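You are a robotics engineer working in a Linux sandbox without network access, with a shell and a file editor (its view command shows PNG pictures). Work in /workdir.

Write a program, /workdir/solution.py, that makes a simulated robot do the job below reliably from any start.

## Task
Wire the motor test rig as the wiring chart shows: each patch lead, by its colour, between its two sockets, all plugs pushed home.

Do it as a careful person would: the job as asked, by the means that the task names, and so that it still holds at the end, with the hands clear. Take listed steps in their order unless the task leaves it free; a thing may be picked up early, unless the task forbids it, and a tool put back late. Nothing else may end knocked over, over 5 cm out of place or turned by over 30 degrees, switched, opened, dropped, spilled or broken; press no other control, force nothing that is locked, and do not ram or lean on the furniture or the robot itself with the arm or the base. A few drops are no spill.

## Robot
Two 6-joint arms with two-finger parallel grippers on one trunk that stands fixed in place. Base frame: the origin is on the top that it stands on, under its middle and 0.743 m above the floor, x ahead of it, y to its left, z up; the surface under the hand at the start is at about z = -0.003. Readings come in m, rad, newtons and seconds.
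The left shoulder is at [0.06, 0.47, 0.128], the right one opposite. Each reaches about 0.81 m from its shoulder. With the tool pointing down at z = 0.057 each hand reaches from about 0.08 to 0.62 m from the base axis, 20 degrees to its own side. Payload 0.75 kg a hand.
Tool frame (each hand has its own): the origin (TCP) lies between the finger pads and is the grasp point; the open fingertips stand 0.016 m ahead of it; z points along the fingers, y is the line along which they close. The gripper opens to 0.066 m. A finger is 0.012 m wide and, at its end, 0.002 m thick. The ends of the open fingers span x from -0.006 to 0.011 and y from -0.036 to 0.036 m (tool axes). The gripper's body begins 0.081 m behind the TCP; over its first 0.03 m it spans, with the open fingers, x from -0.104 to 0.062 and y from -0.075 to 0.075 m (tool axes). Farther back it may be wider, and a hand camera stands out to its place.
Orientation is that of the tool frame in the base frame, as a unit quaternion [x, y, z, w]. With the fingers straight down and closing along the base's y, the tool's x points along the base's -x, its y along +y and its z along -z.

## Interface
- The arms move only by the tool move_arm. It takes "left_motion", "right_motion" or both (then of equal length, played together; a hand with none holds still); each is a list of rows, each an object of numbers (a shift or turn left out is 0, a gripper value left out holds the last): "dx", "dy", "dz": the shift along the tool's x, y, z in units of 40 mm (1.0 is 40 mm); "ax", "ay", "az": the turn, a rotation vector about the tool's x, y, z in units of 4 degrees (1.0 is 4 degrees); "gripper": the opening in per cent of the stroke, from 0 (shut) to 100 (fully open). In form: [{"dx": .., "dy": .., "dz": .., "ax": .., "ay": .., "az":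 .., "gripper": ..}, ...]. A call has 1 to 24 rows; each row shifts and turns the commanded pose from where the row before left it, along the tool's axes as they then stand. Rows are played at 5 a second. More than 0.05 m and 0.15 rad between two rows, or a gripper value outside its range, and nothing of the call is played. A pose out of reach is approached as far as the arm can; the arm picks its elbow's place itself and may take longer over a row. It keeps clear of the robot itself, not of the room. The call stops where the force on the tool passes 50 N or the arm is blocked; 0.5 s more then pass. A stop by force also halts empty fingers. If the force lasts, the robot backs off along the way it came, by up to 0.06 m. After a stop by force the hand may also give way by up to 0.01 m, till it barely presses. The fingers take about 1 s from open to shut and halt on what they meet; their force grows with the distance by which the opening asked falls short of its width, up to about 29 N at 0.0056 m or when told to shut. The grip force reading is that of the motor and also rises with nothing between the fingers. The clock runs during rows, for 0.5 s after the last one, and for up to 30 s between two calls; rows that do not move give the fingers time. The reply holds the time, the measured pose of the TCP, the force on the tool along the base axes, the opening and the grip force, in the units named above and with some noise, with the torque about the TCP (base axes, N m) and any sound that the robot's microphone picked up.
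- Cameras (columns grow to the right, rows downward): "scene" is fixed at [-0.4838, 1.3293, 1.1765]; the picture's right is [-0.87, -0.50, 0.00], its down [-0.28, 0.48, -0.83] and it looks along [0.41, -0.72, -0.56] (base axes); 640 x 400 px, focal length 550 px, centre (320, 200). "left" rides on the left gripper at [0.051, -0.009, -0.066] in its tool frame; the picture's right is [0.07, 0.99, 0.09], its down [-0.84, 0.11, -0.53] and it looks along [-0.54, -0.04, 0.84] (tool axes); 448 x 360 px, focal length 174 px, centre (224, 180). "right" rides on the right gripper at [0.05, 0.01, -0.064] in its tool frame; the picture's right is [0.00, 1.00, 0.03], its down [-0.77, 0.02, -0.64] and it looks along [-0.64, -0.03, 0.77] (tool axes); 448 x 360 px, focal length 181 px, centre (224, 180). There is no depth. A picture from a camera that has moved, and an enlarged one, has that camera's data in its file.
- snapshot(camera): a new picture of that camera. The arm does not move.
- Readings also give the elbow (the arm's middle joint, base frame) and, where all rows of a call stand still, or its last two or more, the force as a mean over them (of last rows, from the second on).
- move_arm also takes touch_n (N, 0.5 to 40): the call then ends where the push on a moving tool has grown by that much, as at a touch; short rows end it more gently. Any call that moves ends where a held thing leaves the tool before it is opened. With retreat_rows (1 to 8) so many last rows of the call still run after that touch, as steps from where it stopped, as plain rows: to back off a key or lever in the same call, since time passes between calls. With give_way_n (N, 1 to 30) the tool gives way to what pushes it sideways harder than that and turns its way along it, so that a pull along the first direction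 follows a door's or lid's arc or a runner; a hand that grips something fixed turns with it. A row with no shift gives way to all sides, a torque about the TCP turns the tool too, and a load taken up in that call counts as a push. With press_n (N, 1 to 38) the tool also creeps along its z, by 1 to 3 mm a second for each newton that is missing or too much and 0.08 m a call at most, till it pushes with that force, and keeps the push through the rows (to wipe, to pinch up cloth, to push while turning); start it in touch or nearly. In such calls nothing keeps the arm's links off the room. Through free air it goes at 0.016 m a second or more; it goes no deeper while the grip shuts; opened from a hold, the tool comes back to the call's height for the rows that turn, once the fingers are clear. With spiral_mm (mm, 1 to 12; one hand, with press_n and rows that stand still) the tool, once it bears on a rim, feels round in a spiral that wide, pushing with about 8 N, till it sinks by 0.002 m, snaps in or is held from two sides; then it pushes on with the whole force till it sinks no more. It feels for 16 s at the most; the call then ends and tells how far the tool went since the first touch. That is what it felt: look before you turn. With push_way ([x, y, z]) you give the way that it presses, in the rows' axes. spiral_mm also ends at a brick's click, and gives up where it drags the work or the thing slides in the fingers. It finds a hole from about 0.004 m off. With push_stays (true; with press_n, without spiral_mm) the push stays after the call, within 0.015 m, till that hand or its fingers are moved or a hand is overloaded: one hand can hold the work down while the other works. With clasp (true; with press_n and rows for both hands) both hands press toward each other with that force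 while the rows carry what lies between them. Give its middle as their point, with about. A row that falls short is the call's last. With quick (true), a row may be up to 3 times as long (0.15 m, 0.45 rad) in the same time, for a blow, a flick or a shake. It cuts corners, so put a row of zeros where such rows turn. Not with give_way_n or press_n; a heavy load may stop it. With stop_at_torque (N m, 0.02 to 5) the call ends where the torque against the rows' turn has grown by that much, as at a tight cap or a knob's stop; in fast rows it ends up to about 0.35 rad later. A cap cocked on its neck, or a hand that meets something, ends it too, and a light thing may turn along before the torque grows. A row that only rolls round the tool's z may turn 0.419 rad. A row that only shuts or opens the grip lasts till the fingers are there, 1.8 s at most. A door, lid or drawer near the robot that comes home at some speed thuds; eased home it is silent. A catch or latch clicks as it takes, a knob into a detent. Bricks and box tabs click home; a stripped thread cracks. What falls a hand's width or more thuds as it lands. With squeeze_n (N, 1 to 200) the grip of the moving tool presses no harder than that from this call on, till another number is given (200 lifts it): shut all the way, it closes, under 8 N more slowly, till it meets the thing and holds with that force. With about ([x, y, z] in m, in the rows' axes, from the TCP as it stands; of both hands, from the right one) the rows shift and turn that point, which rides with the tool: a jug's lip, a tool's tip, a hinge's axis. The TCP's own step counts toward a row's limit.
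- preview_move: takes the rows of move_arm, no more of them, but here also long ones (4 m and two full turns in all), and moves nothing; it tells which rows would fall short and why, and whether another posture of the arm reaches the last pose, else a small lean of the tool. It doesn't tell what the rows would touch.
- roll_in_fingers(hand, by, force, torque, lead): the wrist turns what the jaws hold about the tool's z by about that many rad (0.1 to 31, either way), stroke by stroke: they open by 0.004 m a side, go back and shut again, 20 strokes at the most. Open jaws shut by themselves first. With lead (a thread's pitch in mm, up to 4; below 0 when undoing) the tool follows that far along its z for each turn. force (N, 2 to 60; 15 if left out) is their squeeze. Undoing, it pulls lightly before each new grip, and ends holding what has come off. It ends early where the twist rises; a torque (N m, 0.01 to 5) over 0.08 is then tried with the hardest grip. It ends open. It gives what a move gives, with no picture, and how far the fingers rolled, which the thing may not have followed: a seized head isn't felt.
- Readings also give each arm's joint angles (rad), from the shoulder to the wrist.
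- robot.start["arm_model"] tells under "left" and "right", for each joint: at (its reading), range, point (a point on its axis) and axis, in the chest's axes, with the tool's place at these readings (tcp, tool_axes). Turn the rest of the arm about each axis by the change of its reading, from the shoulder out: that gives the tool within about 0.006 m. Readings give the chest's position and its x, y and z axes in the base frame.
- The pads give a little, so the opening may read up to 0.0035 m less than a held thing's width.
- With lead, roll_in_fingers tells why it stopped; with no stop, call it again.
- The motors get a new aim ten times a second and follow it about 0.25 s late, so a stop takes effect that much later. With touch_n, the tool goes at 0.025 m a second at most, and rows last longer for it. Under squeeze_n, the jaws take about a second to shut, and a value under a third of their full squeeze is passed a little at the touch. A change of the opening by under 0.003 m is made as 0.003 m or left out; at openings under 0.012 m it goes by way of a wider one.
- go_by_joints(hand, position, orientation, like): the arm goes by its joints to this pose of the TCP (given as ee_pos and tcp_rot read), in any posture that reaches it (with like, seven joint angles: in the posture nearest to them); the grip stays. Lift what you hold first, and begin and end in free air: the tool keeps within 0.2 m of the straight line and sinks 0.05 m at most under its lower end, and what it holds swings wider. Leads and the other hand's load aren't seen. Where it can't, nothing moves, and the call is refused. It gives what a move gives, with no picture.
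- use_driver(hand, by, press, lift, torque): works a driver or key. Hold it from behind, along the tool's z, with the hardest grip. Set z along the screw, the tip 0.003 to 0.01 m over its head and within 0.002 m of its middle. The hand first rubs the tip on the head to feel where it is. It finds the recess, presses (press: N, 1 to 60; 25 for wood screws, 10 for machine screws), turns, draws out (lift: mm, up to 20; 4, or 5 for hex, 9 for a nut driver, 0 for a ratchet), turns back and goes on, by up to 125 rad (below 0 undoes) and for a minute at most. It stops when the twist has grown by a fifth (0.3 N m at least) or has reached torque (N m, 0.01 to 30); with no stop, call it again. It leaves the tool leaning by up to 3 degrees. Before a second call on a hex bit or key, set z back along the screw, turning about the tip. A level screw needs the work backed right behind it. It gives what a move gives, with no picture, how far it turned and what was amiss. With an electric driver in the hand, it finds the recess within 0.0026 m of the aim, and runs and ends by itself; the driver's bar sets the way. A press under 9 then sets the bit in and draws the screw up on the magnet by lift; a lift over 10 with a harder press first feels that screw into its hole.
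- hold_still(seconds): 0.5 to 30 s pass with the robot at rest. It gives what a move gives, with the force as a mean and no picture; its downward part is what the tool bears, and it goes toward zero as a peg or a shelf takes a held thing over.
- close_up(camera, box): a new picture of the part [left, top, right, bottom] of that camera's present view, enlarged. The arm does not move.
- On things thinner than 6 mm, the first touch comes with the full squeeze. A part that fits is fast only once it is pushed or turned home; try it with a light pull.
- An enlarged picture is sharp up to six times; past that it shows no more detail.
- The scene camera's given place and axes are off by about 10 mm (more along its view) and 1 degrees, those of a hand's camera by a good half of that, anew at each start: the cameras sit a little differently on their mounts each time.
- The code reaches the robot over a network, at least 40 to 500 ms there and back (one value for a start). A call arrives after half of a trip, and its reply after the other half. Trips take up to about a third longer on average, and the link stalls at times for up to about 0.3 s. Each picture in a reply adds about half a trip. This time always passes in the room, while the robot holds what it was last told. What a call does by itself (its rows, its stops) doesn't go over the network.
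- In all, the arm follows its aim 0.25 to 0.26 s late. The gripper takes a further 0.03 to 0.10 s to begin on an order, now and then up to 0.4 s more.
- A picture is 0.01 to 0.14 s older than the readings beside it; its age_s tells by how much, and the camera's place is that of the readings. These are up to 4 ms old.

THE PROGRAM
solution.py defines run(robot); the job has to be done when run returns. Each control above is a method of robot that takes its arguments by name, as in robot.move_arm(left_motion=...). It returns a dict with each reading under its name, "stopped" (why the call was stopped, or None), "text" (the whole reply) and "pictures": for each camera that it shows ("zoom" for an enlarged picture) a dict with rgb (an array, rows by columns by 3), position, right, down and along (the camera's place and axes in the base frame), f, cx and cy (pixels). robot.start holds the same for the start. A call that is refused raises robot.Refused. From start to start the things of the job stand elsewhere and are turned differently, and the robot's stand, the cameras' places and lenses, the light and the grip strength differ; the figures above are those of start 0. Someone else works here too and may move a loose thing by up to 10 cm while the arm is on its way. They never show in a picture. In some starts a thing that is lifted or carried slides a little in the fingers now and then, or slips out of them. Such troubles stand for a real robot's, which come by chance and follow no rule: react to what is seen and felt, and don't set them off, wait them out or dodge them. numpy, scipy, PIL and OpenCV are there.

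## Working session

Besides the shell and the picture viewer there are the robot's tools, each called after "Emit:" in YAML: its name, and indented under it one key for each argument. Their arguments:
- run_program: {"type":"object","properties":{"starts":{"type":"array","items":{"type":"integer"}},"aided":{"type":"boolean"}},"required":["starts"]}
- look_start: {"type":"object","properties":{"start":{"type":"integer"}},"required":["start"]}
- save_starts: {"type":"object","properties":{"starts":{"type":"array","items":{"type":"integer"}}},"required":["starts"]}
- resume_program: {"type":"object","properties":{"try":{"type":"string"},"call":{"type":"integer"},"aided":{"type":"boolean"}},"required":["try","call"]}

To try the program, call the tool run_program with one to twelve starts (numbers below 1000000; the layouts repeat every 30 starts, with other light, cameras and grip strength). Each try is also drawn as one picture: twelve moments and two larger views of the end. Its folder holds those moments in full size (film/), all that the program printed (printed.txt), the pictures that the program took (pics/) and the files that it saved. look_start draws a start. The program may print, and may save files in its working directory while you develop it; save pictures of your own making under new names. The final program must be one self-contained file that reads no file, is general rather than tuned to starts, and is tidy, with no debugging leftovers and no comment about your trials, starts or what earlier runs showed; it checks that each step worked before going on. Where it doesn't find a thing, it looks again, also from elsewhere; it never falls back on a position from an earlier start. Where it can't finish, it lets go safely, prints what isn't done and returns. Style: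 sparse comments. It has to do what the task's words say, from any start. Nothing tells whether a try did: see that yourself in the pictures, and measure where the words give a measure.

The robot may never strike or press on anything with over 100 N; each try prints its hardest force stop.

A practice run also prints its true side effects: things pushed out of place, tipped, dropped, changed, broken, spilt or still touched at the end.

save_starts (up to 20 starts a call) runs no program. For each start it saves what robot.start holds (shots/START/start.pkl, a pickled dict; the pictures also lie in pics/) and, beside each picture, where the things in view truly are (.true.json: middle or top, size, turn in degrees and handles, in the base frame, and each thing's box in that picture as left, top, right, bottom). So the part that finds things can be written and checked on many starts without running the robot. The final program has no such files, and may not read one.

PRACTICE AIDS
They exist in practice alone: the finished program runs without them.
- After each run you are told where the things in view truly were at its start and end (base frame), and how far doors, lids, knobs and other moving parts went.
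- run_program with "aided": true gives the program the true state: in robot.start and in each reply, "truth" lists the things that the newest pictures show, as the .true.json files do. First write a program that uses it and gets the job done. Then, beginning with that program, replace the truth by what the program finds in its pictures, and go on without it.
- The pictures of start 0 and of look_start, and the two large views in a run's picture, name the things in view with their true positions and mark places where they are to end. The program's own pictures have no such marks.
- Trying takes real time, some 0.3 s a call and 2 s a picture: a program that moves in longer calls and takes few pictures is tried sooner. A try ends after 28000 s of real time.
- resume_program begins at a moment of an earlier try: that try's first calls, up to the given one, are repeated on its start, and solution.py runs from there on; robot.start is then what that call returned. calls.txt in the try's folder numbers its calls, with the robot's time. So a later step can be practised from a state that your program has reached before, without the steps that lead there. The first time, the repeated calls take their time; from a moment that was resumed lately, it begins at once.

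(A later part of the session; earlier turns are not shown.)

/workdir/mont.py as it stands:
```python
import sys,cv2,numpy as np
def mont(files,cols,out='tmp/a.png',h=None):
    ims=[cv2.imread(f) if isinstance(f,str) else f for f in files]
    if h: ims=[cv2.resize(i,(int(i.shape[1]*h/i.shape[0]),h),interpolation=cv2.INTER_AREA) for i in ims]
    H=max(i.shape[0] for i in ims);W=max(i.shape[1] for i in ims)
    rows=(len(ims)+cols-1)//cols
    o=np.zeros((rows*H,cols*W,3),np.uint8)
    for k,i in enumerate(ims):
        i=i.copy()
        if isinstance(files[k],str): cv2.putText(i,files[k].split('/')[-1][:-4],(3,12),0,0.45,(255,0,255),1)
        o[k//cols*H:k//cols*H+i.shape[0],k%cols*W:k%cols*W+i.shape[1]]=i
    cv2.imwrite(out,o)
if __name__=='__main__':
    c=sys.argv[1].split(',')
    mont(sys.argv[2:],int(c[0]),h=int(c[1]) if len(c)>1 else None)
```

View /workdir/tmp/a.png

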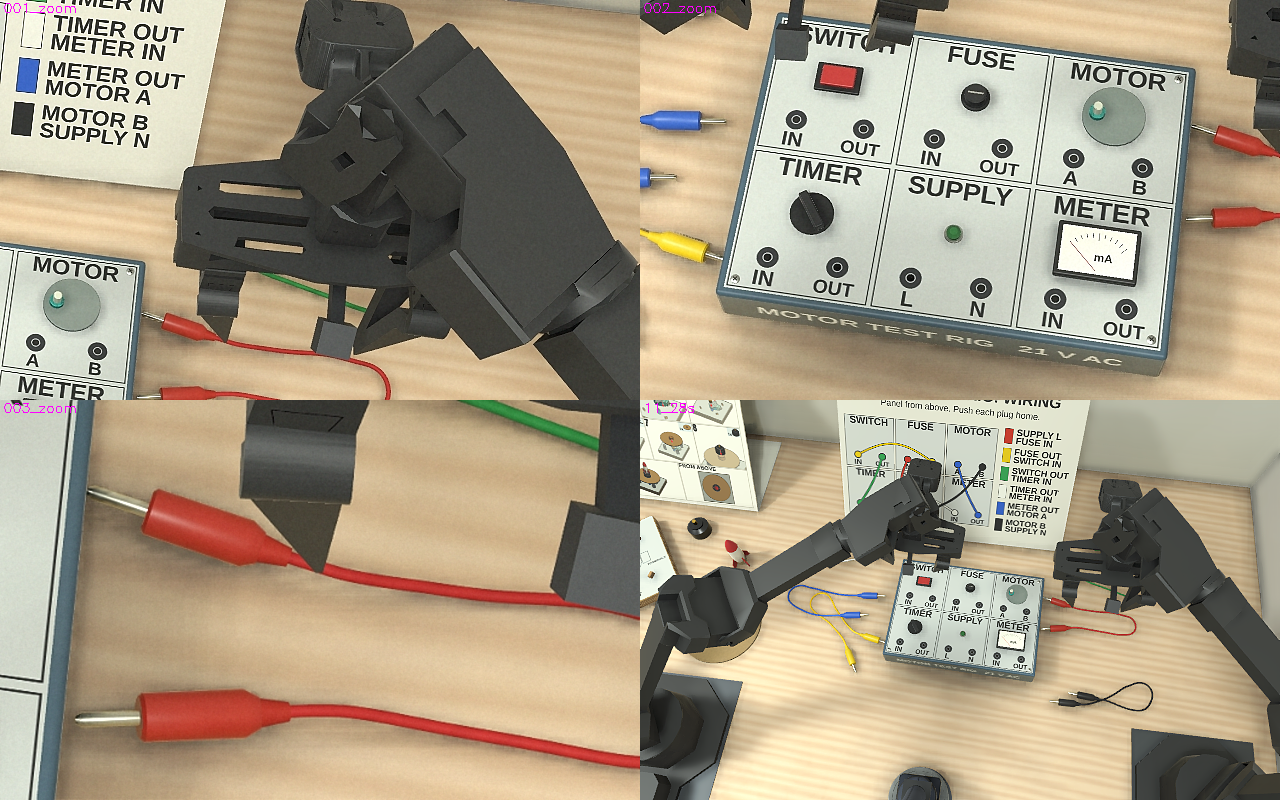

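```bash
cd /workdir && python3 mont.py 3 shots/1[0-8]/pics/000_scene.png; python3 -c "
import json,glob,pickle,numpy as np
for i in range(20):
    th={}
    for f in glob.glob(f'shots/{i}/pics/*.true.json'):
        for t in json.load(open(f))['things']: th[(t['name'],tuple(t['centre']))]=t
    d=pickle.load(open(f'shots/{i}/start.pkl','rb'))
    s=[t['size'] for t in th.values() if 'size' in t][0]
    print(i,s[2],' '.join('%s(%d,%d)'%(k[0][:3],k[1][0]*100,k[1][1]*100) for k in th if 'plug' in k[0]), 'z',min(k[1][2] for k in th if 'plug' in k[0]), set(k[0] for k in th if 'plug' not in k[0] and 'lead' not in k[0]) or '', np.round(d['left_ee_pos'],2),np.round(d['right_ee_pos'],2))
"
```

```text
0 0.053 red(25,-23) red(29,-23) yel(3,11) yel(14,7) gre(33,-33) gre(38,-22) whi(30,18) whi(36,12) blu(18,14) blu(21,13) z 0.002  [0.4  0.47 0.29] [ 0.35 -0.36  0.29]
1 0.061 red(30,-34) red(36,-31) yel(11,-3) yel(16,-3) gre(43,-29) gre(44,-27) whi(41,16) whi(48,18) blu(28,11) blu(36,19) z 0.0  [0.39 0.47 0.2 ] [ 0.27 -0.23  0.33]
2 0.061 red(37,-27) red(42,-24) yel(26,23) gre(45,-19) gre(47,-22) whi(43,24) whi(49,17) blu(38,19) blu(38,22) bla(21,-27) z 0.005  [0.34 0.1  0.22] [ 0.32 -0.15  0.25]
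3 0.058 red(31,-25) red(34,-26) yel(15,0) yel(20,0) gre(36,-23) gre(43,-29) whi(35,20) whi(39,19) blu(29,19) blu(28,24) z 0.005  [0.29 0.03 0.27] [ 0.41 -0.28  0.23]
4 0.061 red(28,-30) red(36,-29) yel(12,13) yel(28,10) gre(38,-28) gre(44,-25) whi(42,12) whi(46,14) blu(31,12) blu(36,11) z 0.001  [ 0.29 -0.    0.22] [ 0.3  -0.29  0.32]
5 0.055 red(35,-20) red(45,-21) yel(17,19) yel(20,16) gre(44,-22) gre(48,-22) whi(44,17) whi(46,20) blu(33,18) blu(31,23) z -0.002  [0.35 0.06 0.22] [ 0.3  -0.19  0.29]
6 0.055 red(36,-23) red(38,-29) yel(12,16) yel(23,14) gre(48,-19) gre(53,-22) whi(42,24) whi(44,17) blu(28,25) blu(33,20) z -0.003  [0.34 0.11 0.22] [ 0.31 -0.17  0.24]
7 0.057 red(34,-21) red(40,-21) yel(23,16) yel(28,13) gre(47,-23) gre(53,-29) whi(45,16) whi(48,18) blu(32,17) blu(37,15) z 0.004  [0.35 0.05 0.22] [ 0.27 -0.23  0.31]
8 0.057 red(32,-33) red(39,-30) yel(27,20) yel(30,17) gre(46,-22) gre(45,-29) whi(46,11) whi(48,17) blu(39,16) blu(41,15) z 0.004  [0.35 0.05 0.22] [ 0.29 -0.2   0.3 ]
9 0.056 red(23,-21) red(29,-26) yel(13,19) gre(35,-27) gre(39,-22) whi(30,12) whi(43,19) blu(26,21) blu(27,19) z 0.005 {'motor test rig'} [0.29 0.03 0.22] [ 0.27 -0.23  0.32]
10 0.061 red(34,-32) red(38,-31) yel(11,-1) yel(22,4) gre(40,-35) gre(45,-30) whi(46,12) whi(49,10) blu(35,10) blu(38,8) z 0.004  [0.4  0.47 0.3 ] [ 0.31 -0.35  0.3 ]
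11 0.056 red(41,-37) red(37,-33) yel(13,6) yel(17,4) gre(46,-31) gre(47,-28) whi(45,18) whi(40,15) blu(30,10) blu(35,9) z 0.0  [0.4  0.47 0.29] [ 0.31 -0.28  0.3 ]
12 0.059 red(32,-30) red(41,-32) yel(15,0) yel(19,-2) gre(46,-36) gre(48,-35) whi(45,6) whi(49,11) blu(32,12) blu(35,7) z 0.005  [0.39 0.47 0.2 ] [ 0.27 -0.32  0.31]
13 0.055 red(32,-39) red(36,-38) yel(13,3) yel(23,8) gre(42,-37) gre(46,-34) whi(39,9) whi(43,9) blu(30,9) blu(34,8) z 0.001  [0.39 0.47 0.24] [ 0.37 -0.41  0.25]
14 0.053 red(32,-33) red(38,-23) yel(26,12) yel(32,18) gre(41,-27) gre(45,-29) whi(43,16) whi(51,18) blu(37,18) blu(39,15) z 0.001  [0.34 0.08 0.22] [ 0.34 -0.24  0.22]
15 0.054 red(37,-23) red(39,-30) yel(19,14) yel(30,17) gre(43,-36) gre(45,-25) whi(33,16) whi(41,15) blu(34,13) blu(39,15) z 0.003  [0.35 0.07 0.22] [ 0.28 -0.22  0.31]
16 0.053 red(32,-30) red(34,-40) yel(11,-1) yel(14,-3) gre(39,-26) gre(40,-25) whi(41,6) whi(44,6) blu(27,6) blu(31,7) z 0.001  [0.4  0.47 0.26] [ 0.33 -0.49  0.27]
17 0.058 red(30,-31) red(34,-29) yel(14,9) yel(19,14) gre(35,-26) gre(43,-36) whi(40,18) whi(47,15) blu(36,17) blu(30,13) z 0.003  [ 0.29 -0.    0.22] [ 0.27 -0.32  0.33]
18 0.059 red(28,-30) red(35,-33) yel(11,13) yel(17,11) gre(34,-28) gre(41,-28) whi(38,12) whi(42,13) blu(33,10) blu(29,14) z -0.003  [ 0.29 -0.    0.22] [ 0.28 -0.34  0.32]
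19 0.062 red(26,-28) red(31,-27) yel(22,14) yel(26,19) gre(38,-27) gre(47,-34) whi(39,16) whi(48,20) blu(31,12) blu(35,12) z 0.002  [0.29 0.   0.22] [ 0.34 -0.33  0.26]
```

View /workdir/tmp/a.png

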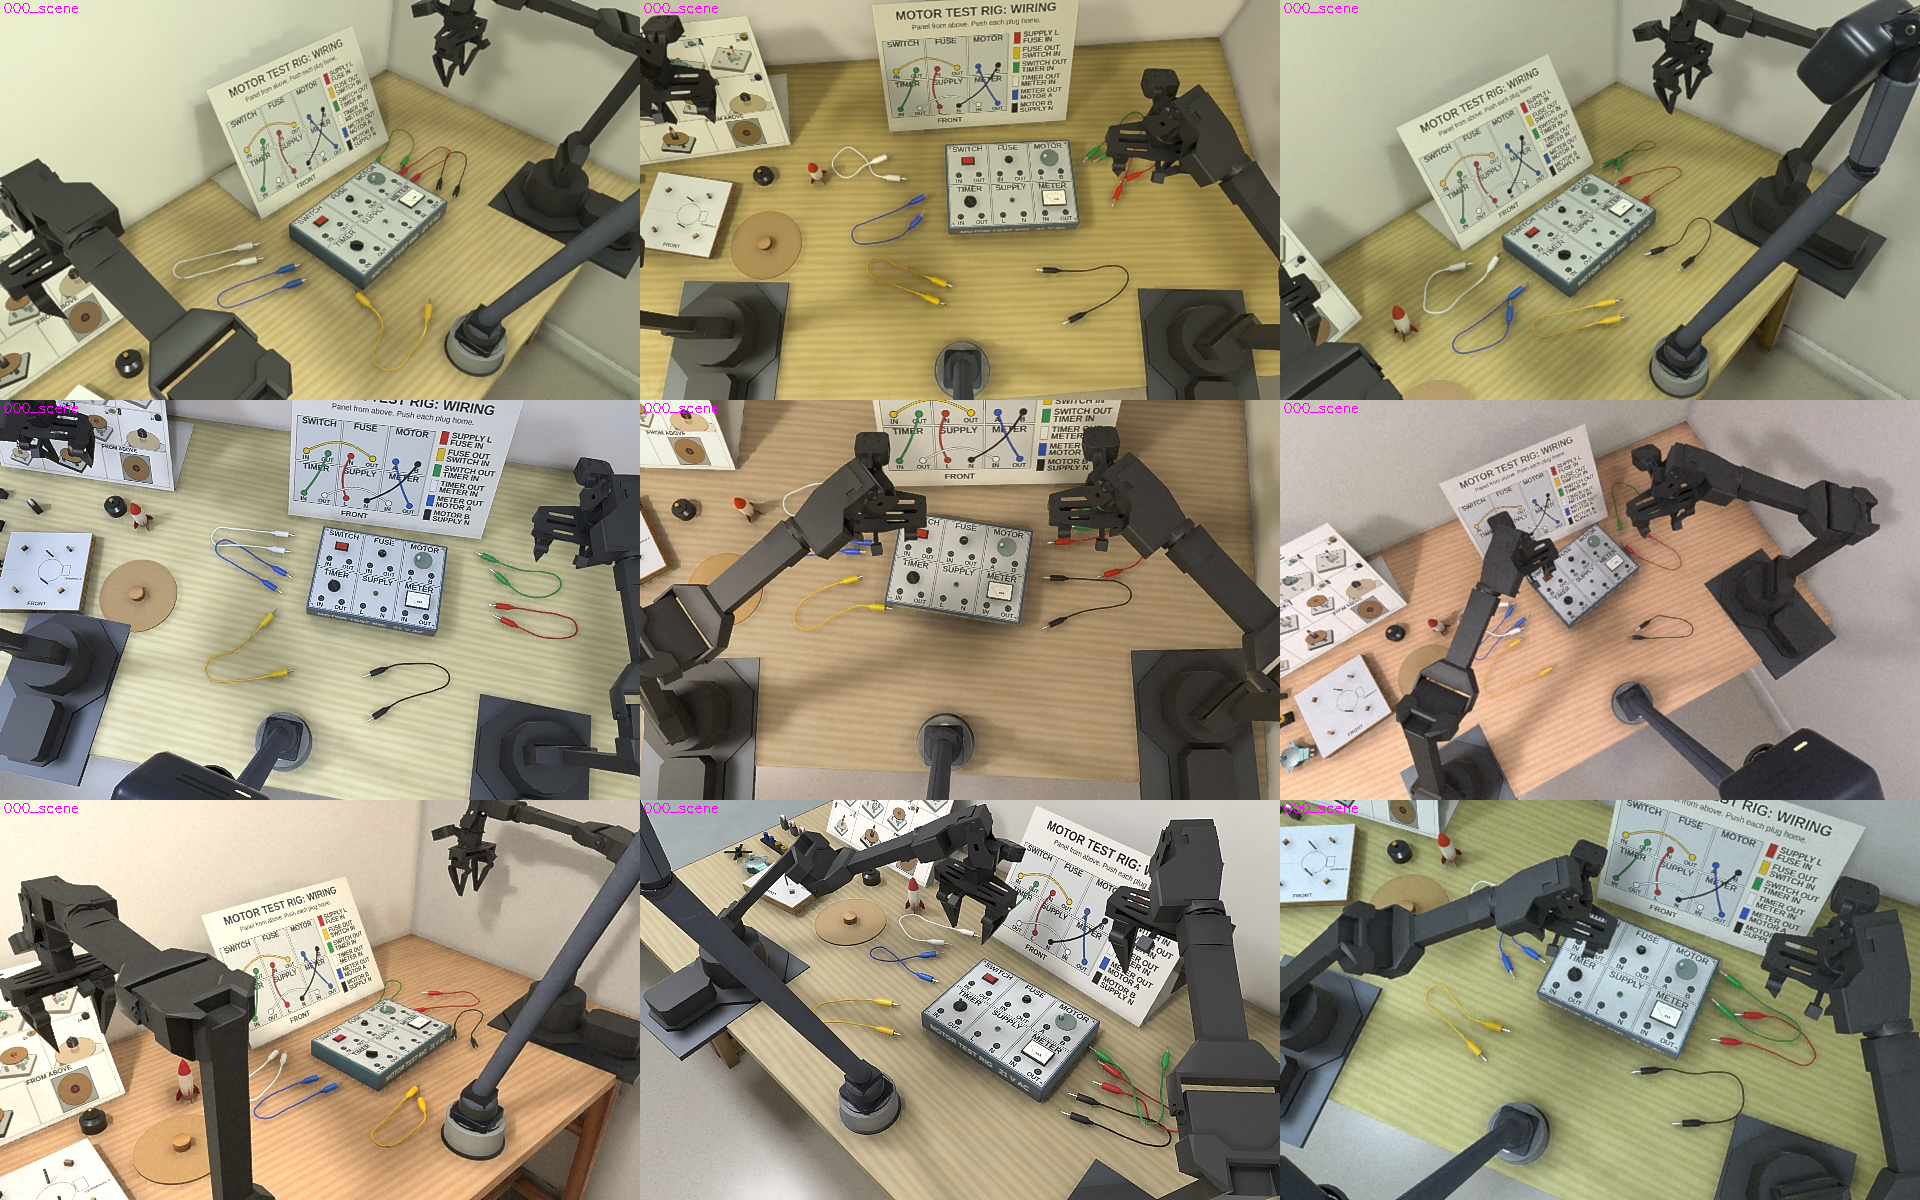

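```bash
cd /workdir && python3 -c "
import json,glob,pickle,numpy as np
for f in glob.glob(f'shots/9/pics/*.true.json'):
    for t in json.load(open(f))['things']:
        if 'rig' in t['name']: print(f,t)
from scipy.spatial.transform import Rotation as Ro
np.set_printoptions(precision=4,suppress=True,linewidth=150)
for i in (0,7,13):
  d=pickle.load(open(f'shots/{i}/start.pkl','rb'))
  for h in ('left','right'):
    m=d['arm_model'][h]; T=np.eye(4); out=[]
    for j in (0,1,3,4,5,6):
        p=np.array(m['point'][j]);a=np.array(m['axis'][j])
        out.append(np.r_[(T@np.r_[p,1])[:3],T[:3,:3]@a])
        R=Ro.from_rotvec(-a*m['at'][j]).as_matrix(); S=np.eye(4);S[:3,:3]=R;S[:3,3]=p-R@p;T=T@S
    if i==0: print(np.array(out))
    print(h,(T@np.r_[m['tcp'],1])[:3],(T[:3,:3]@np.array(m['tool_axes']).T).T.ravel())
for i in range(20):
  d=pickle.load(open(f'shots/{i}/start.pkl','rb'))
  s=''
  for h in ('left','right'):
    m=d['arm_model'][h];R=np.array(m['tool_axes']);c=d['pictures'][h]
    s+=f\"{R@(c['position']-d[h+'_ee_pos'])} {np.round(R@c['along'],2)} {c['f']} {c['rgb'].shape[:2]}|\"
  print(s)
"
```

```text
shots/9/pics/000_scene.true.json {'name': 'motor test rig', 'centre': [0.258, -0.034, 0.029], 'size': [0.275, 0.197, 0.059], 'yaw': -93.0, 'tilt': 0, 'foot_top_z': [-0.001, 0.058], 'box': [268, 193, 344, 248]}
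shots/9/pics/000_right.true.json {'name': 'motor test rig', 'centre': [0.258, -0.034, 0.029], 'size': [0.275, 0.197, 0.059], 'yaw': -93.0, 'tilt': 0, 'foot_top_z': [-0.001, 0.058], 'box': [258, 0, 448, 142]}
shots/9/pics/000_left.true.json {'name': 'motor test rig', 'centre': [0.258, -0.034, 0.029], 'size': [0.275, 0.197, 0.059], 'yaw': -93.0, 'tilt': 0, 'foot_top_z': [-0.001, 0.058], 'box': [28, 0, 317, 139]}
[[ 0.06    0.47   -0.048   0.      0.     -1.    ]
 [ 0.06    0.47   -0.      0.      1.      0.    ]
 [ 0.1196  0.47    0.3     0.      1.      0.    ]
 [ 0.1195  0.47    0.5    -0.     -0.0001 -1.    ]
 [ 0.1196  0.47    0.6     0.0001  1.     -0.0001]
 [ 0.1195  0.47    0.7047 -0.0001 -0.0001 -1.    ]]
left [0.1195 0.47   0.7997] [ 1.     -0.0007  0.0007  0.0008  1.     -0.0001 -0.0007  0.0001  1.    ]
[[ 0.06   -0.47   -0.048   0.      0.      1.    ]
 [ 0.06   -0.47    0.      0.0001  1.      0.    ]
 [ 0.1195 -0.47    0.3     0.0001  1.      0.    ]
 [ 0.1195 -0.4699  0.5     0.0001  0.      1.    ]
 [ 0.1195 -0.47    0.6001  0.0001  1.     -0.0001]
 [ 0.1195 -0.47    0.7049  0.      0.0001  1.    ]]
right [ 0.1194 -0.4699  0.7999] [ 1.      0.0007  0.0008 -0.0008  1.     -0.0001 -0.0008  0.0001  1.    ]
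left [0.1195 0.47   0.7998] [ 1.     -0.0007  0.0006  0.0007  1.     -0.     -0.0006 -0.      1.    ]
right [ 0.1193 -0.47    0.7998] [ 1.      0.0008  0.0008 -0.0008  1.     -0.0001 -0.0008  0.      1.    ]
left [0.1195 0.47   0.7997] [ 1.     -0.0007  0.0008  0.0007  1.      0.0001 -0.0008 -0.0001  1.    ]
right [ 0.1196 -0.47    0.7998] [ 1.      0.0008  0.0008 -0.0009  1.     -0.0001 -0.0008  0.0001  1.    ]
[ 0.052  -0.0081 -0.0653] [-0.54 -0.04  0.84] 173.5 (360, 448)|[ 0.0498  0.0097 -0.0645] [-0.64 -0.03  0.77] 180.6 (360, 448)|
[ 0.0532  0.005  -0.0673] [-0.57  0.05  0.82] 201.6 (360, 448)|[ 0.0487 -0.0034 -0.0675] [-0.58 -0.07  0.81] 181.4 (360, 448)|
[ 0.0454  0.0031 -0.0633] [-0.61  0.08  0.79] 199.7 (360, 448)|[ 0.0534  0.0064 -0.068 ] [-0.63 -0.06  0.78] 174.1 (360, 448)|
[ 0.0573  0.0029 -0.0676] [-0.53  0.09  0.84] 168.2 (360, 448)|[ 0.0458  0.0083 -0.0661] [-0.56  0.01  0.83] 197.3 (360, 448)|
[ 0.0531  0.0052 -0.0661] [-0.54  0.07  0.84] 169.5 (360, 448)|[ 0.0551  0.005  -0.0682] [-0.5  -0.07  0.86] 187.1 (360, 448)|
[ 0.0499 -0.0006 -0.0663] [-0.6   0.02  0.8 ] 209.1 (360, 448)|[ 0.0484  0.0082 -0.0629] [-0.59 -0.06  0.8 ] 199.2 (360, 448)|
[ 0.0555  0.0013 -0.067 ] [-0.6  -0.01  0.8 ] 200.3 (360, 448)|[ 0.0527 -0.0022 -0.065 ] [-0.57  0.01  0.82] 207.4 (360, 448)|
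[ 0.0513 -0.0035 -0.065 ] [-0.61  0.06  0.79] 195.1 (360, 448)|[ 0.0461 -0.0024 -0.065 ] [-0.64 -0.05  0.77] 173.8 (360, 448)|
[ 0.0468  0.0001 -0.0644] [-0.52 -0.03  0.85] 202.1 (360, 448)|[ 0.0529  0.0054 -0.0678] [-0.51  0.    0.86] 208.3 (360, 448)|
[ 0.0534 -0.0059 -0.0656] [-0.64 -0.02  0.77] 180.2 (360, 448)|[ 0.046   0.0059 -0.0628] [-0.54 -0.06  0.84] 204.5 (360, 448)|
[ 0.0564  0.0017 -0.0658] [-0.55  0.04  0.83] 186.1 (360, 448)|[ 0.053   0.0021 -0.0658] [-0.62  0.02  0.79] 169.6 (360, 448)|
[ 0.0499 -0.0039 -0.0625] [-0.61  0.02  0.79] 203.8 (360, 448)|[ 0.0547  0.0001 -0.0679] [-0.6  -0.08  0.8 ] 209.5 (360, 448)|
[ 0.0523  0.0022 -0.0661] [-0.53  0.07  0.85] 178.9 (360, 448)|[ 0.0456  0.0063 -0.067 ] [-0.61 -0.07  0.79] 171.7 (360, 448)|
[ 0.0531 -0.0018 -0.0619] [-0.51 -0.01  0.86] 180.4 (360, 448)|[ 0.0562  0.0004 -0.0685] [-0.53  0.    0.85] 206.8 (360, 448)|
[ 0.056   0.0001 -0.0663] [-0.59 -0.01  0.81] 189.9 (360, 448)|[ 0.0527  0.009  -0.0639] [-0.62 -0.04  0.78] 197.8 (360, 448)|
[ 0.0454  0.0029 -0.0628] [-0.55  0.07  0.83] 191.2 (360, 448)|[ 0.0487  0.0015 -0.0628] [-0.56 -0.01  0.83] 186.7 (360, 448)|
[ 0.0489  0.0006 -0.065 ] [-0.59 -0.    0.8 ] 174.3 (360, 448)|[ 0.0516  0.004  -0.0678] [-0.62  0.03  0.78] 180.1 (360, 448)|
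[ 0.0517  0.0001 -0.0646] [-0.62  0.08  0.78] 174.1 (360, 448)|[ 0.0449  0.0028 -0.0636] [-0.52 -0.02  0.85] 194.5 (360, 448)|
[ 0.0496  0.0029 -0.065 ] [-0.5   0.06  0.86] 167.2 (360, 448)|[ 0.0461  0.0013 -0.0643] [-0.57 -0.1   0.82] 191.3 (360, 448)|
[ 0.053   0.0014 -0.0672] [-0.54  0.09  0.84] 192.1 (360, 448)|[ 0.0489  0.0083 -0.0663] [-0.61  0.03  0.79] 188.9 (360, 448)|
```

```bash
mkdir -p /workdir/src /workdir/exp && cd /workdir && cat > src/a_base.py <<'EOF'
import numpy as np
import cv2
from scipy import ndimage
from scipy.optimize import least_squares
from scipy.spatial.transform import Rotation

UP = np.array([0.0, 0.0, 1.0])
rad = np.radians


def unit(v):
    v = np.asarray(v, float)
    return v / (np.linalg.norm(v, axis=-1, keepdims=True) + 1e-12)


def norm(v):
    return float(np.linalg.norm(v))


def rot(v):
    return cv2.Rodrigues(np.asarray(v, float))[0]


def rotvec(R):
    return Rotation.from_matrix(R).as_rotvec()


def rot_y(a):
    return rot([0, a, 0])


def rot_z(a):
    return rot([0, 0, a])


def wrap(a):
    return (a + np.pi) % (2 * np.pi) - np.pi


def heading(v):
    return float(np.arctan2(v[1], v[0]))


def level(a):
    return np.array([np.cos(a), np.sin(a), 0.0])


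def tool_axes(yaw, lean=0.0):
    """Fingers down, leaning by `lean` toward `yaw`; the camera sits on the side away from `yaw`."""
    return rot_z(yaw) @ rot_y(np.pi - lean)


UPPER = np.hypot(0.0595, 0.3)
KINK = np.arctan2(0.0595, 0.3)
FORE, HAND = 0.3, 0.1998
Q_LOW = np.array([-3.05, -1.81, 0.035, -3.05, -1.83, -3.05])
Q_HIGH = np.array([3.05, 1.22, 3.10, 3.05, 2.199, 3.05])


def forward(shoulder, q):
    turn = rot_z(q[0])
    elbow = shoulder + turn @ rot_y(q[1] + KINK) @ (UP * UPPER)
    fore = turn @ rot_y(q[1] + q[2])
    R = fore @ rot_z(q[3]) @ rot_y(q[4]) @ rot_z(q[5])
    return elbow + fore[:, 2] * FORE + R[:, 2] * HAND, R


def inverse(shoulder, p, R):
    w = p - R[:, 2] * HAND - shoulder
    d = norm(w)
    if not 0.1 < d < UPPER + FORE - 1e-4:
        return None
    bend = np.arccos((d * d - UPPER ** 2 - FORE ** 2) / (2 * UPPER * FORE))
    lift = np.arctan2(np.hypot(w[0], w[1]), w[2]) - np.arctan2(FORE * np.sin(bend), UPPER + FORE * np.cos(bend))
    W = (rot_z(heading(w)) @ rot_y(lift + bend)).T @ R
    return np.array([heading(w), lift - KINK, bend + KINK, np.arctan2(W[1, 2], W[0, 2]),
                     np.arccos(np.clip(W[2, 2], -1, 1)), np.arctan2(W[2, 1], -W[2, 0])])


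def jacobian(shoulder, q):
    p, R = forward(shoulder, q)
    moved = [forward(shoulder, q + e) for e in np.eye(6) * 1e-5]
    return np.array([np.r_[p1 - p, rotvec(R1 @ R.T)] for p1, R1 in moved]).T / 1e-5


class View:
    def __init__(self, picture):
        self.rgb = np.ascontiguousarray(picture["rgb"], np.uint8)
        u, _, vt = np.linalg.svd(np.array([picture[k] for k in ("right", "down", "along")], float).T)
        self.R, self.p = u @ vt, np.array(picture["position"], float)
        self.f, self.c = float(picture["f"]), np.array([picture["cx"], picture["cy"]], float) - 0.5
        self.size = np.array(self.rgb.shape[1::-1])

    def project(self, X):
        local = (np.asarray(X) - self.p) @ self.R
        return local[..., :2] / np.maximum(local[..., 2:], 1e-3) * self.f + self.c

    def rays(self, px):
        xy = (np.asarray(px, float) - self.c) / self.f
        return unit(np.concatenate([xy, np.ones_like(xy[..., :1])], -1) @ self.R.T)

    def at_height(self, px, z):
        d = self.rays(px)
        return self.p + d * ((z - self.p[2]) / d[..., 2:])
EOF
cat > exp/simple_arm.py <<'EOF'
import pickle, time
np.set_printoptions(precision=4, suppress=True, linewidth=160)
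LOG = []
class Arm:
    def __init__(self, robot, side):
        self.robot, self.side = robot, side
        self.sign = np.array([-1, 1, 1, -1, 1, -1]) if side == 'left' else np.ones(6)
        self.shoulder = np.array([0.06, 0.47 if side == 'left' else -0.47, 0.128])
        self.read(robot.start)
    def read(self, r):
        s = self.side; self.r = r
        self.q = np.delete(np.array(r[s + '_joint angles']), 2) * self.sign
        self.p = np.array(r[s + '_ee_pos']); self.R = forward(self.shoulder, self.q)[1]
        self.F = np.array(r[s + '_contact_force']); self.T = np.array(r[s + '_torque']); self.width = r[s + '_width']
    def play(self, poses, grip=None, **kw):
        rows = []; p, R = self.p, self.R
        for p1, R1 in poses:
            d = R.T @ (p1 - p) / 0.04; a = np.degrees(rotvec(R.T @ R1)) / 4
            rows.append(dict(zip(('dx', 'dy', 'dz', 'ax', 'ay', 'az'), map(float, np.r_[d, a]))))
            if grip is not None: rows[-1]['gripper'] = float(np.clip(grip / 0.066 * 100, 0, 100))
            p, R = p1, R1
        for i in range(0, len(rows), 24):
            r = self.robot.move_arm(**{self.side + '_motion': rows[i:i + 24]}, **kw)
            LOG.append((self.side, rows[i:i + 24], kw, {k: v for k, v in r.items() if k not in ('pictures',)}))
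            self.read(r)
            if r['stopped']: print('   stopped:', r['stopped']); break
        return r
    def line(self, p, R=None, step=0.03, turn=0.12, tail=0, **kw):
        R = self.R if R is None else R; p = np.array(p, float)
        v = rotvec(R @ self.R.T)
        n = int(max(1, np.ceil(norm(p - self.p) / step), np.ceil(norm(v) / turn)))
        return self.play([(self.p + (p - self.p) * k / n, rot(v * k / n) @ self.R) for k in range(1, n + 1)] + [(p, R)] * tail, **kw)
    def go(self, p, R, **kw):
        p = np.array(p, float)
        q = inverse(self.shoulder, p, R); assert q is not None, (p, R)
        q = np.clip(q, Q_LOW + 0.02, Q_HIGH - 0.02)
        n = 2
        while True:
            poses = [(self.p + (p - self.p) * k / n, forward(self.shoulder, self.q + (q - self.q) * k / n)[1]) for k in range(n + 1)]
            if all(norm(a[0] - b[0]) < 0.035 and norm(rotvec(a[1].T @ b[1])) < 0.14 for a, b in zip(poses, poses[1:])): break
            n += 1
        self.play(poses[1:], **kw)
        return self.line(*poses[-1], tail=1)
    def grip(self, w, n=1, **kw):
        return self.play([(self.p, self.R)] * n, grip=w, **kw)
    def state(self, tag=''):
        print(tag, self.side, 't', self.r['time_s'], 'p', self.p, 'F', self.F, 'w', self.width, 'g', self.r[self.side + '_grip_force'], [l for l in self.r['text'].split('\n') if not l.startswith(('left', 'right', 'chest', 'time'))])
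def zoom(robot, cam, X, k, v=None):
    v = v or View(robot.snapshot(camera=cam)['pictures'][cam])
    c = v.project(X); h = v.size / k / 2; c = np.clip(c, h, v.size - h)
    r = robot.close_up(camera=cam, box=[int(round(x)) for x in np.r_[c - h, c + h]])
    return r
def plugs(r, colour):
    return [t for t in r['truth'] if t['name'] == colour + ' banana plug']
def look_axes(arm, X, eye):
    d = unit(np.array(X) - np.array(eye)); yaw = heading(d); lean = np.arccos(-d[2]) - rad(20)
    R = tool_axes(yaw, lean)
    return np.array(eye) - R @ [0.05, 0, -0.065], R
EOF
cat > exp/e1.py <<'EOF'
def run(robot):
    L, Rr = Arm(robot, 'left'), Arm(robot, 'right')
    sv = View(robot.start['pictures']['scene'])
    robot.close_up(camera='scene', box=[290, 135, 455, 240])
    robot.close_up(camera='scene', box=[225, 0, 450, 140])
    for b in ([300,135,380,190],[365,135,445,190],[300,180,380,238],[365,180,445,238]):
        robot.close_up(camera='scene', box=b)
    Rr.go([0.33, -0.15, 0.25], tool_axes(0.0, rad(0)))
    r=robot.snapshot(camera='right'); print([t for t in r['truth'] if 'rig' in t['name']])
    Rr.go([0.30, -0.17, 0.2], tool_axes(rad(50), rad(0)))
    robot.snapshot(camera='right')
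    L.go([0.22, 0.1, 0.2], tool_axes(rad(-70), rad(60)))
    v = View(robot.snapshot(camera='left')['pictures']['left'])
    Rr.go([0.28, -0.1, 0.16], tool_axes(rad(20), rad(0)))
    zoom(robot, 'left', Rr.p+UP*0.05, 2, v); zoom(robot, 'left', Rr.p, 6, v)
    Rr.go([0.28, -0.1, 0.16], tool_axes(rad(110), rad(0)), grip=0.012)
    zoom(robot, 'left', Rr.p+UP*0.05, 2, v); zoom(robot, 'left', Rr.p, 6, v)
    Rr.go([0.33, -0.1, 0.11], tool_axes(rad(55), rad(25)))
    zoom(robot, 'right', Rr.p+Rr.R[:,2]*0.02, 3)
    rng = np.random.default_rng(0)
    LOG.clear()
    home, R = Rr.p.copy(), Rr.R.copy()
    for i in range(90):
        s = rng.choice([0.001, 0.003, 0.006])
        Rr.line(home + rng.normal(size=3) * s, rot(rng.normal(size=3) * s*3) @ R, step=rng.choice([0.002, 0.02]), tail=int(rng.choice([0, 2])))
    pickle.dump(LOG, open('log.pkl', 'wb'))
EOF
cat src/a_base.py exp/simple_arm.py exp/e1.py > solution.py
cat >> solution.py <<'EOF'
_run=run
def run(robot):
    try: _run(robot)
    finally: print('.'*10+'\n'*2500)
EOF
```

```text
(no output)
```

Emit:
run_program:
  starts: [11]
  aided: true

```text
start 11: the program ran to its end; ended at 154 s after 117 calls; force stops 0; side effects: none; picture: runs/005_start11/film.png
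truly, at the start (base frame, m): red patch lead middle [0.469, -0.402, -0.001]; red banana plug middle [0.416, -0.371, 0.001], turned 25.0 degrees; red banana plug middle [0.373, -0.335, 0.002], turned 54.0 degrees; yellow patch lead middle [0.189, 0.143, -0.003]; yellow banana plug middle [0.136, 0.06, 0.0], turned -22.0 degrees; yellow banana plug middle [0.173, 0.047, 0.0], turned -20.0 degrees; green patch lead middle [0.533, -0.371, -0.003]; green banana plug middle [0.467, -0.315, 0.0], turned 30.0 degrees; green banana plug middle [0.472, -0.286, 0.0], turned 43.0 degrees; white patch lead middle [0.438, 0.248, -0.003]; white banana plug middle [0.452, 0.188, 0.0], turned 25.0 degrees; white banana plug middle [0.405, 0.155, 0.0], turned -5.0 degrees; blue patch lead middle [0.289, 0.183, -0.003]; blue banana plug middle [0.308, 0.101, 0.0], turned 50.0 degrees; blue banana plug middle [0.357, 0.099, 0.0], turned 30.0 degrees; black patch lead middle [0.18, -0.291, -0.003]
truly, at the end (base frame, m): red patch lead middle [0.469, -0.402, -0.001]; red banana plug middle [0.416, -0.371, 0.001], turned 25.0 degrees; yellow patch lead middle [0.189, 0.143, -0.003]; yellow banana plug middle [0.136, 0.06, 0.0], turned -22.0 degrees; yellow banana plug middle [0.173, 0.047, 0.0], turned -20.0 degrees; green patch lead middle [0.533, -0.371, -0.003]; green banana plug middle [0.467, -0.315, 0.0], turned 30.0 degrees; green banana plug middle [0.472, -0.286, 0.0], turned 43.0 degrees; white patch lead middle [0.438, 0.248, -0.003]; white banana plug middle [0.452, 0.188, 0.0], turned 25.0 degrees; white banana plug middle [0.405, 0.155, 0.0], turned -5.0 degrees; blue patch lead middle [0.289, 0.183, -0.003]; blue banana plug middle [0.308, 0.101, 0.0], turned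 50.0 degrees; blue banana plug middle [0.357, 0.099, 0.0], turned 30.0 degrees; black patch lead middle [0.18, -0.291, -0.003]; black banana plug middle [0.104, -0.226, 0.0], turned 25.0 degrees
```

```bash
cd /workdir; ls runs/005_start11 ; ls runs/005_start11/pics/*.png | xargs -n1 basename | tr '\n' ' '; grep . runs/005_start11/printed.txt | head; python3 mont.py 3 $(ls runs/005_start11/pics/*.png | grep -v -e 000_ -e 00[3-6]_)
```

```text
calls.txt
film
film.png
log.pkl
pics
printed.txt
solution.py
000_left.png 000_right.png 000_scene.png 001_zoom.png 002_zoom.png 003_zoom.png 004_zoom.png 005_zoom.png 006_zoom.png 009_right.png 013_right.png 017_left.png 020_zoom.png 021_zoom.png 025_zoom.png 026_zoom.png 030_right.png 031_zoom.png []
..........Traceback (most recent call last):
  File "/workdir/mont.py", line 15, in <module>
    mont(sys.argv[2:],int(c[0]),h=int(c[1]) if len(c)>1 else None)
    ~~~~^^^^^^^^^^^^^^^^^^^^^^^^^^^^^^^^^^^^^^^^^^^^^^^^^^^^^^^^^^
  File "/workdir/mont.py", line 5, in mont
    H=max(i.shape[0] for i in ims);W=max(i.shape[1] for i in ims)
ValueError: max() iterable argument is empty
```

View /workdir/tmp/a.png

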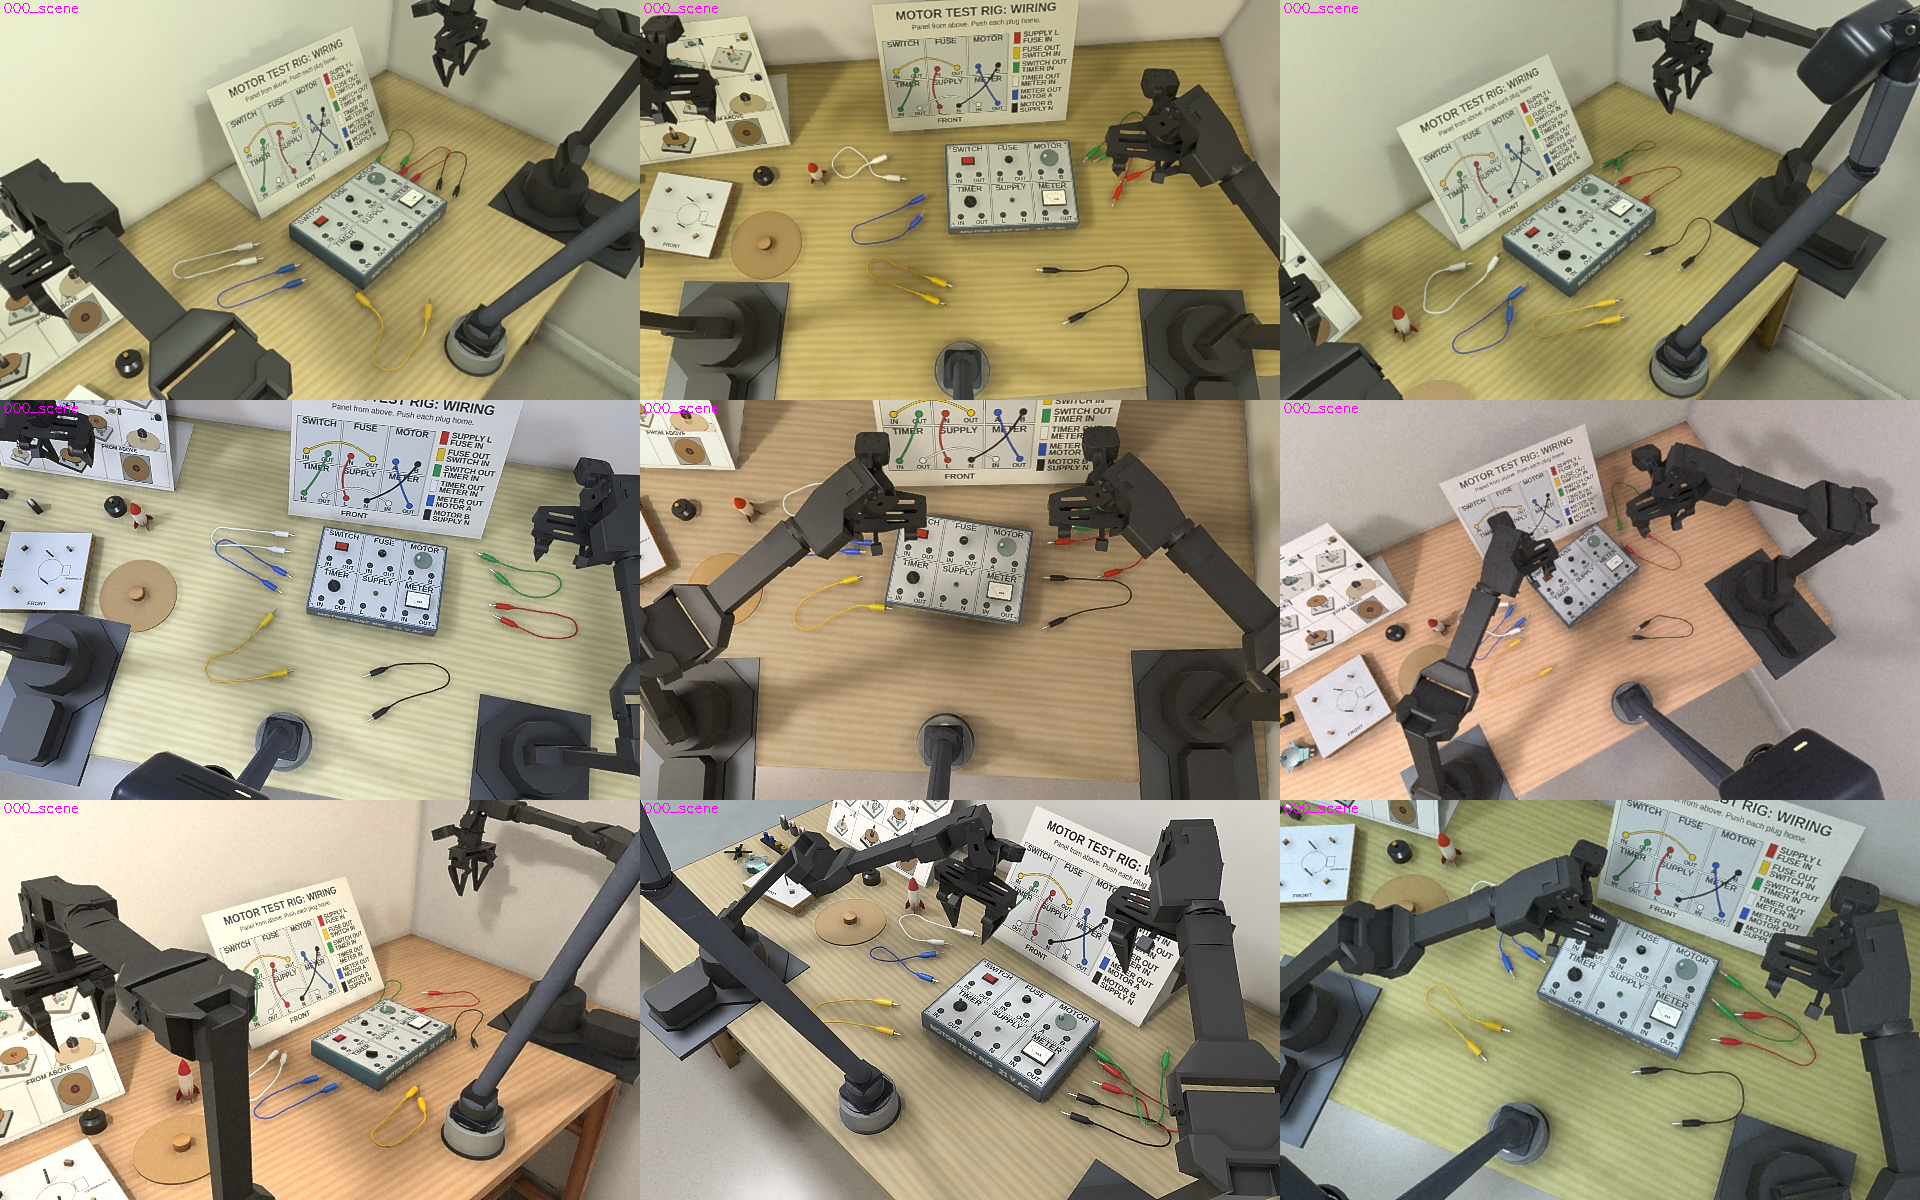

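```bash
cd /workdir && P=runs/005_start11/pics; python3 mont.py 3 $P/002*.png $P/013*.png $P/017*.png $P/02*.png $P/03*.png
```

```text
(no output)
```

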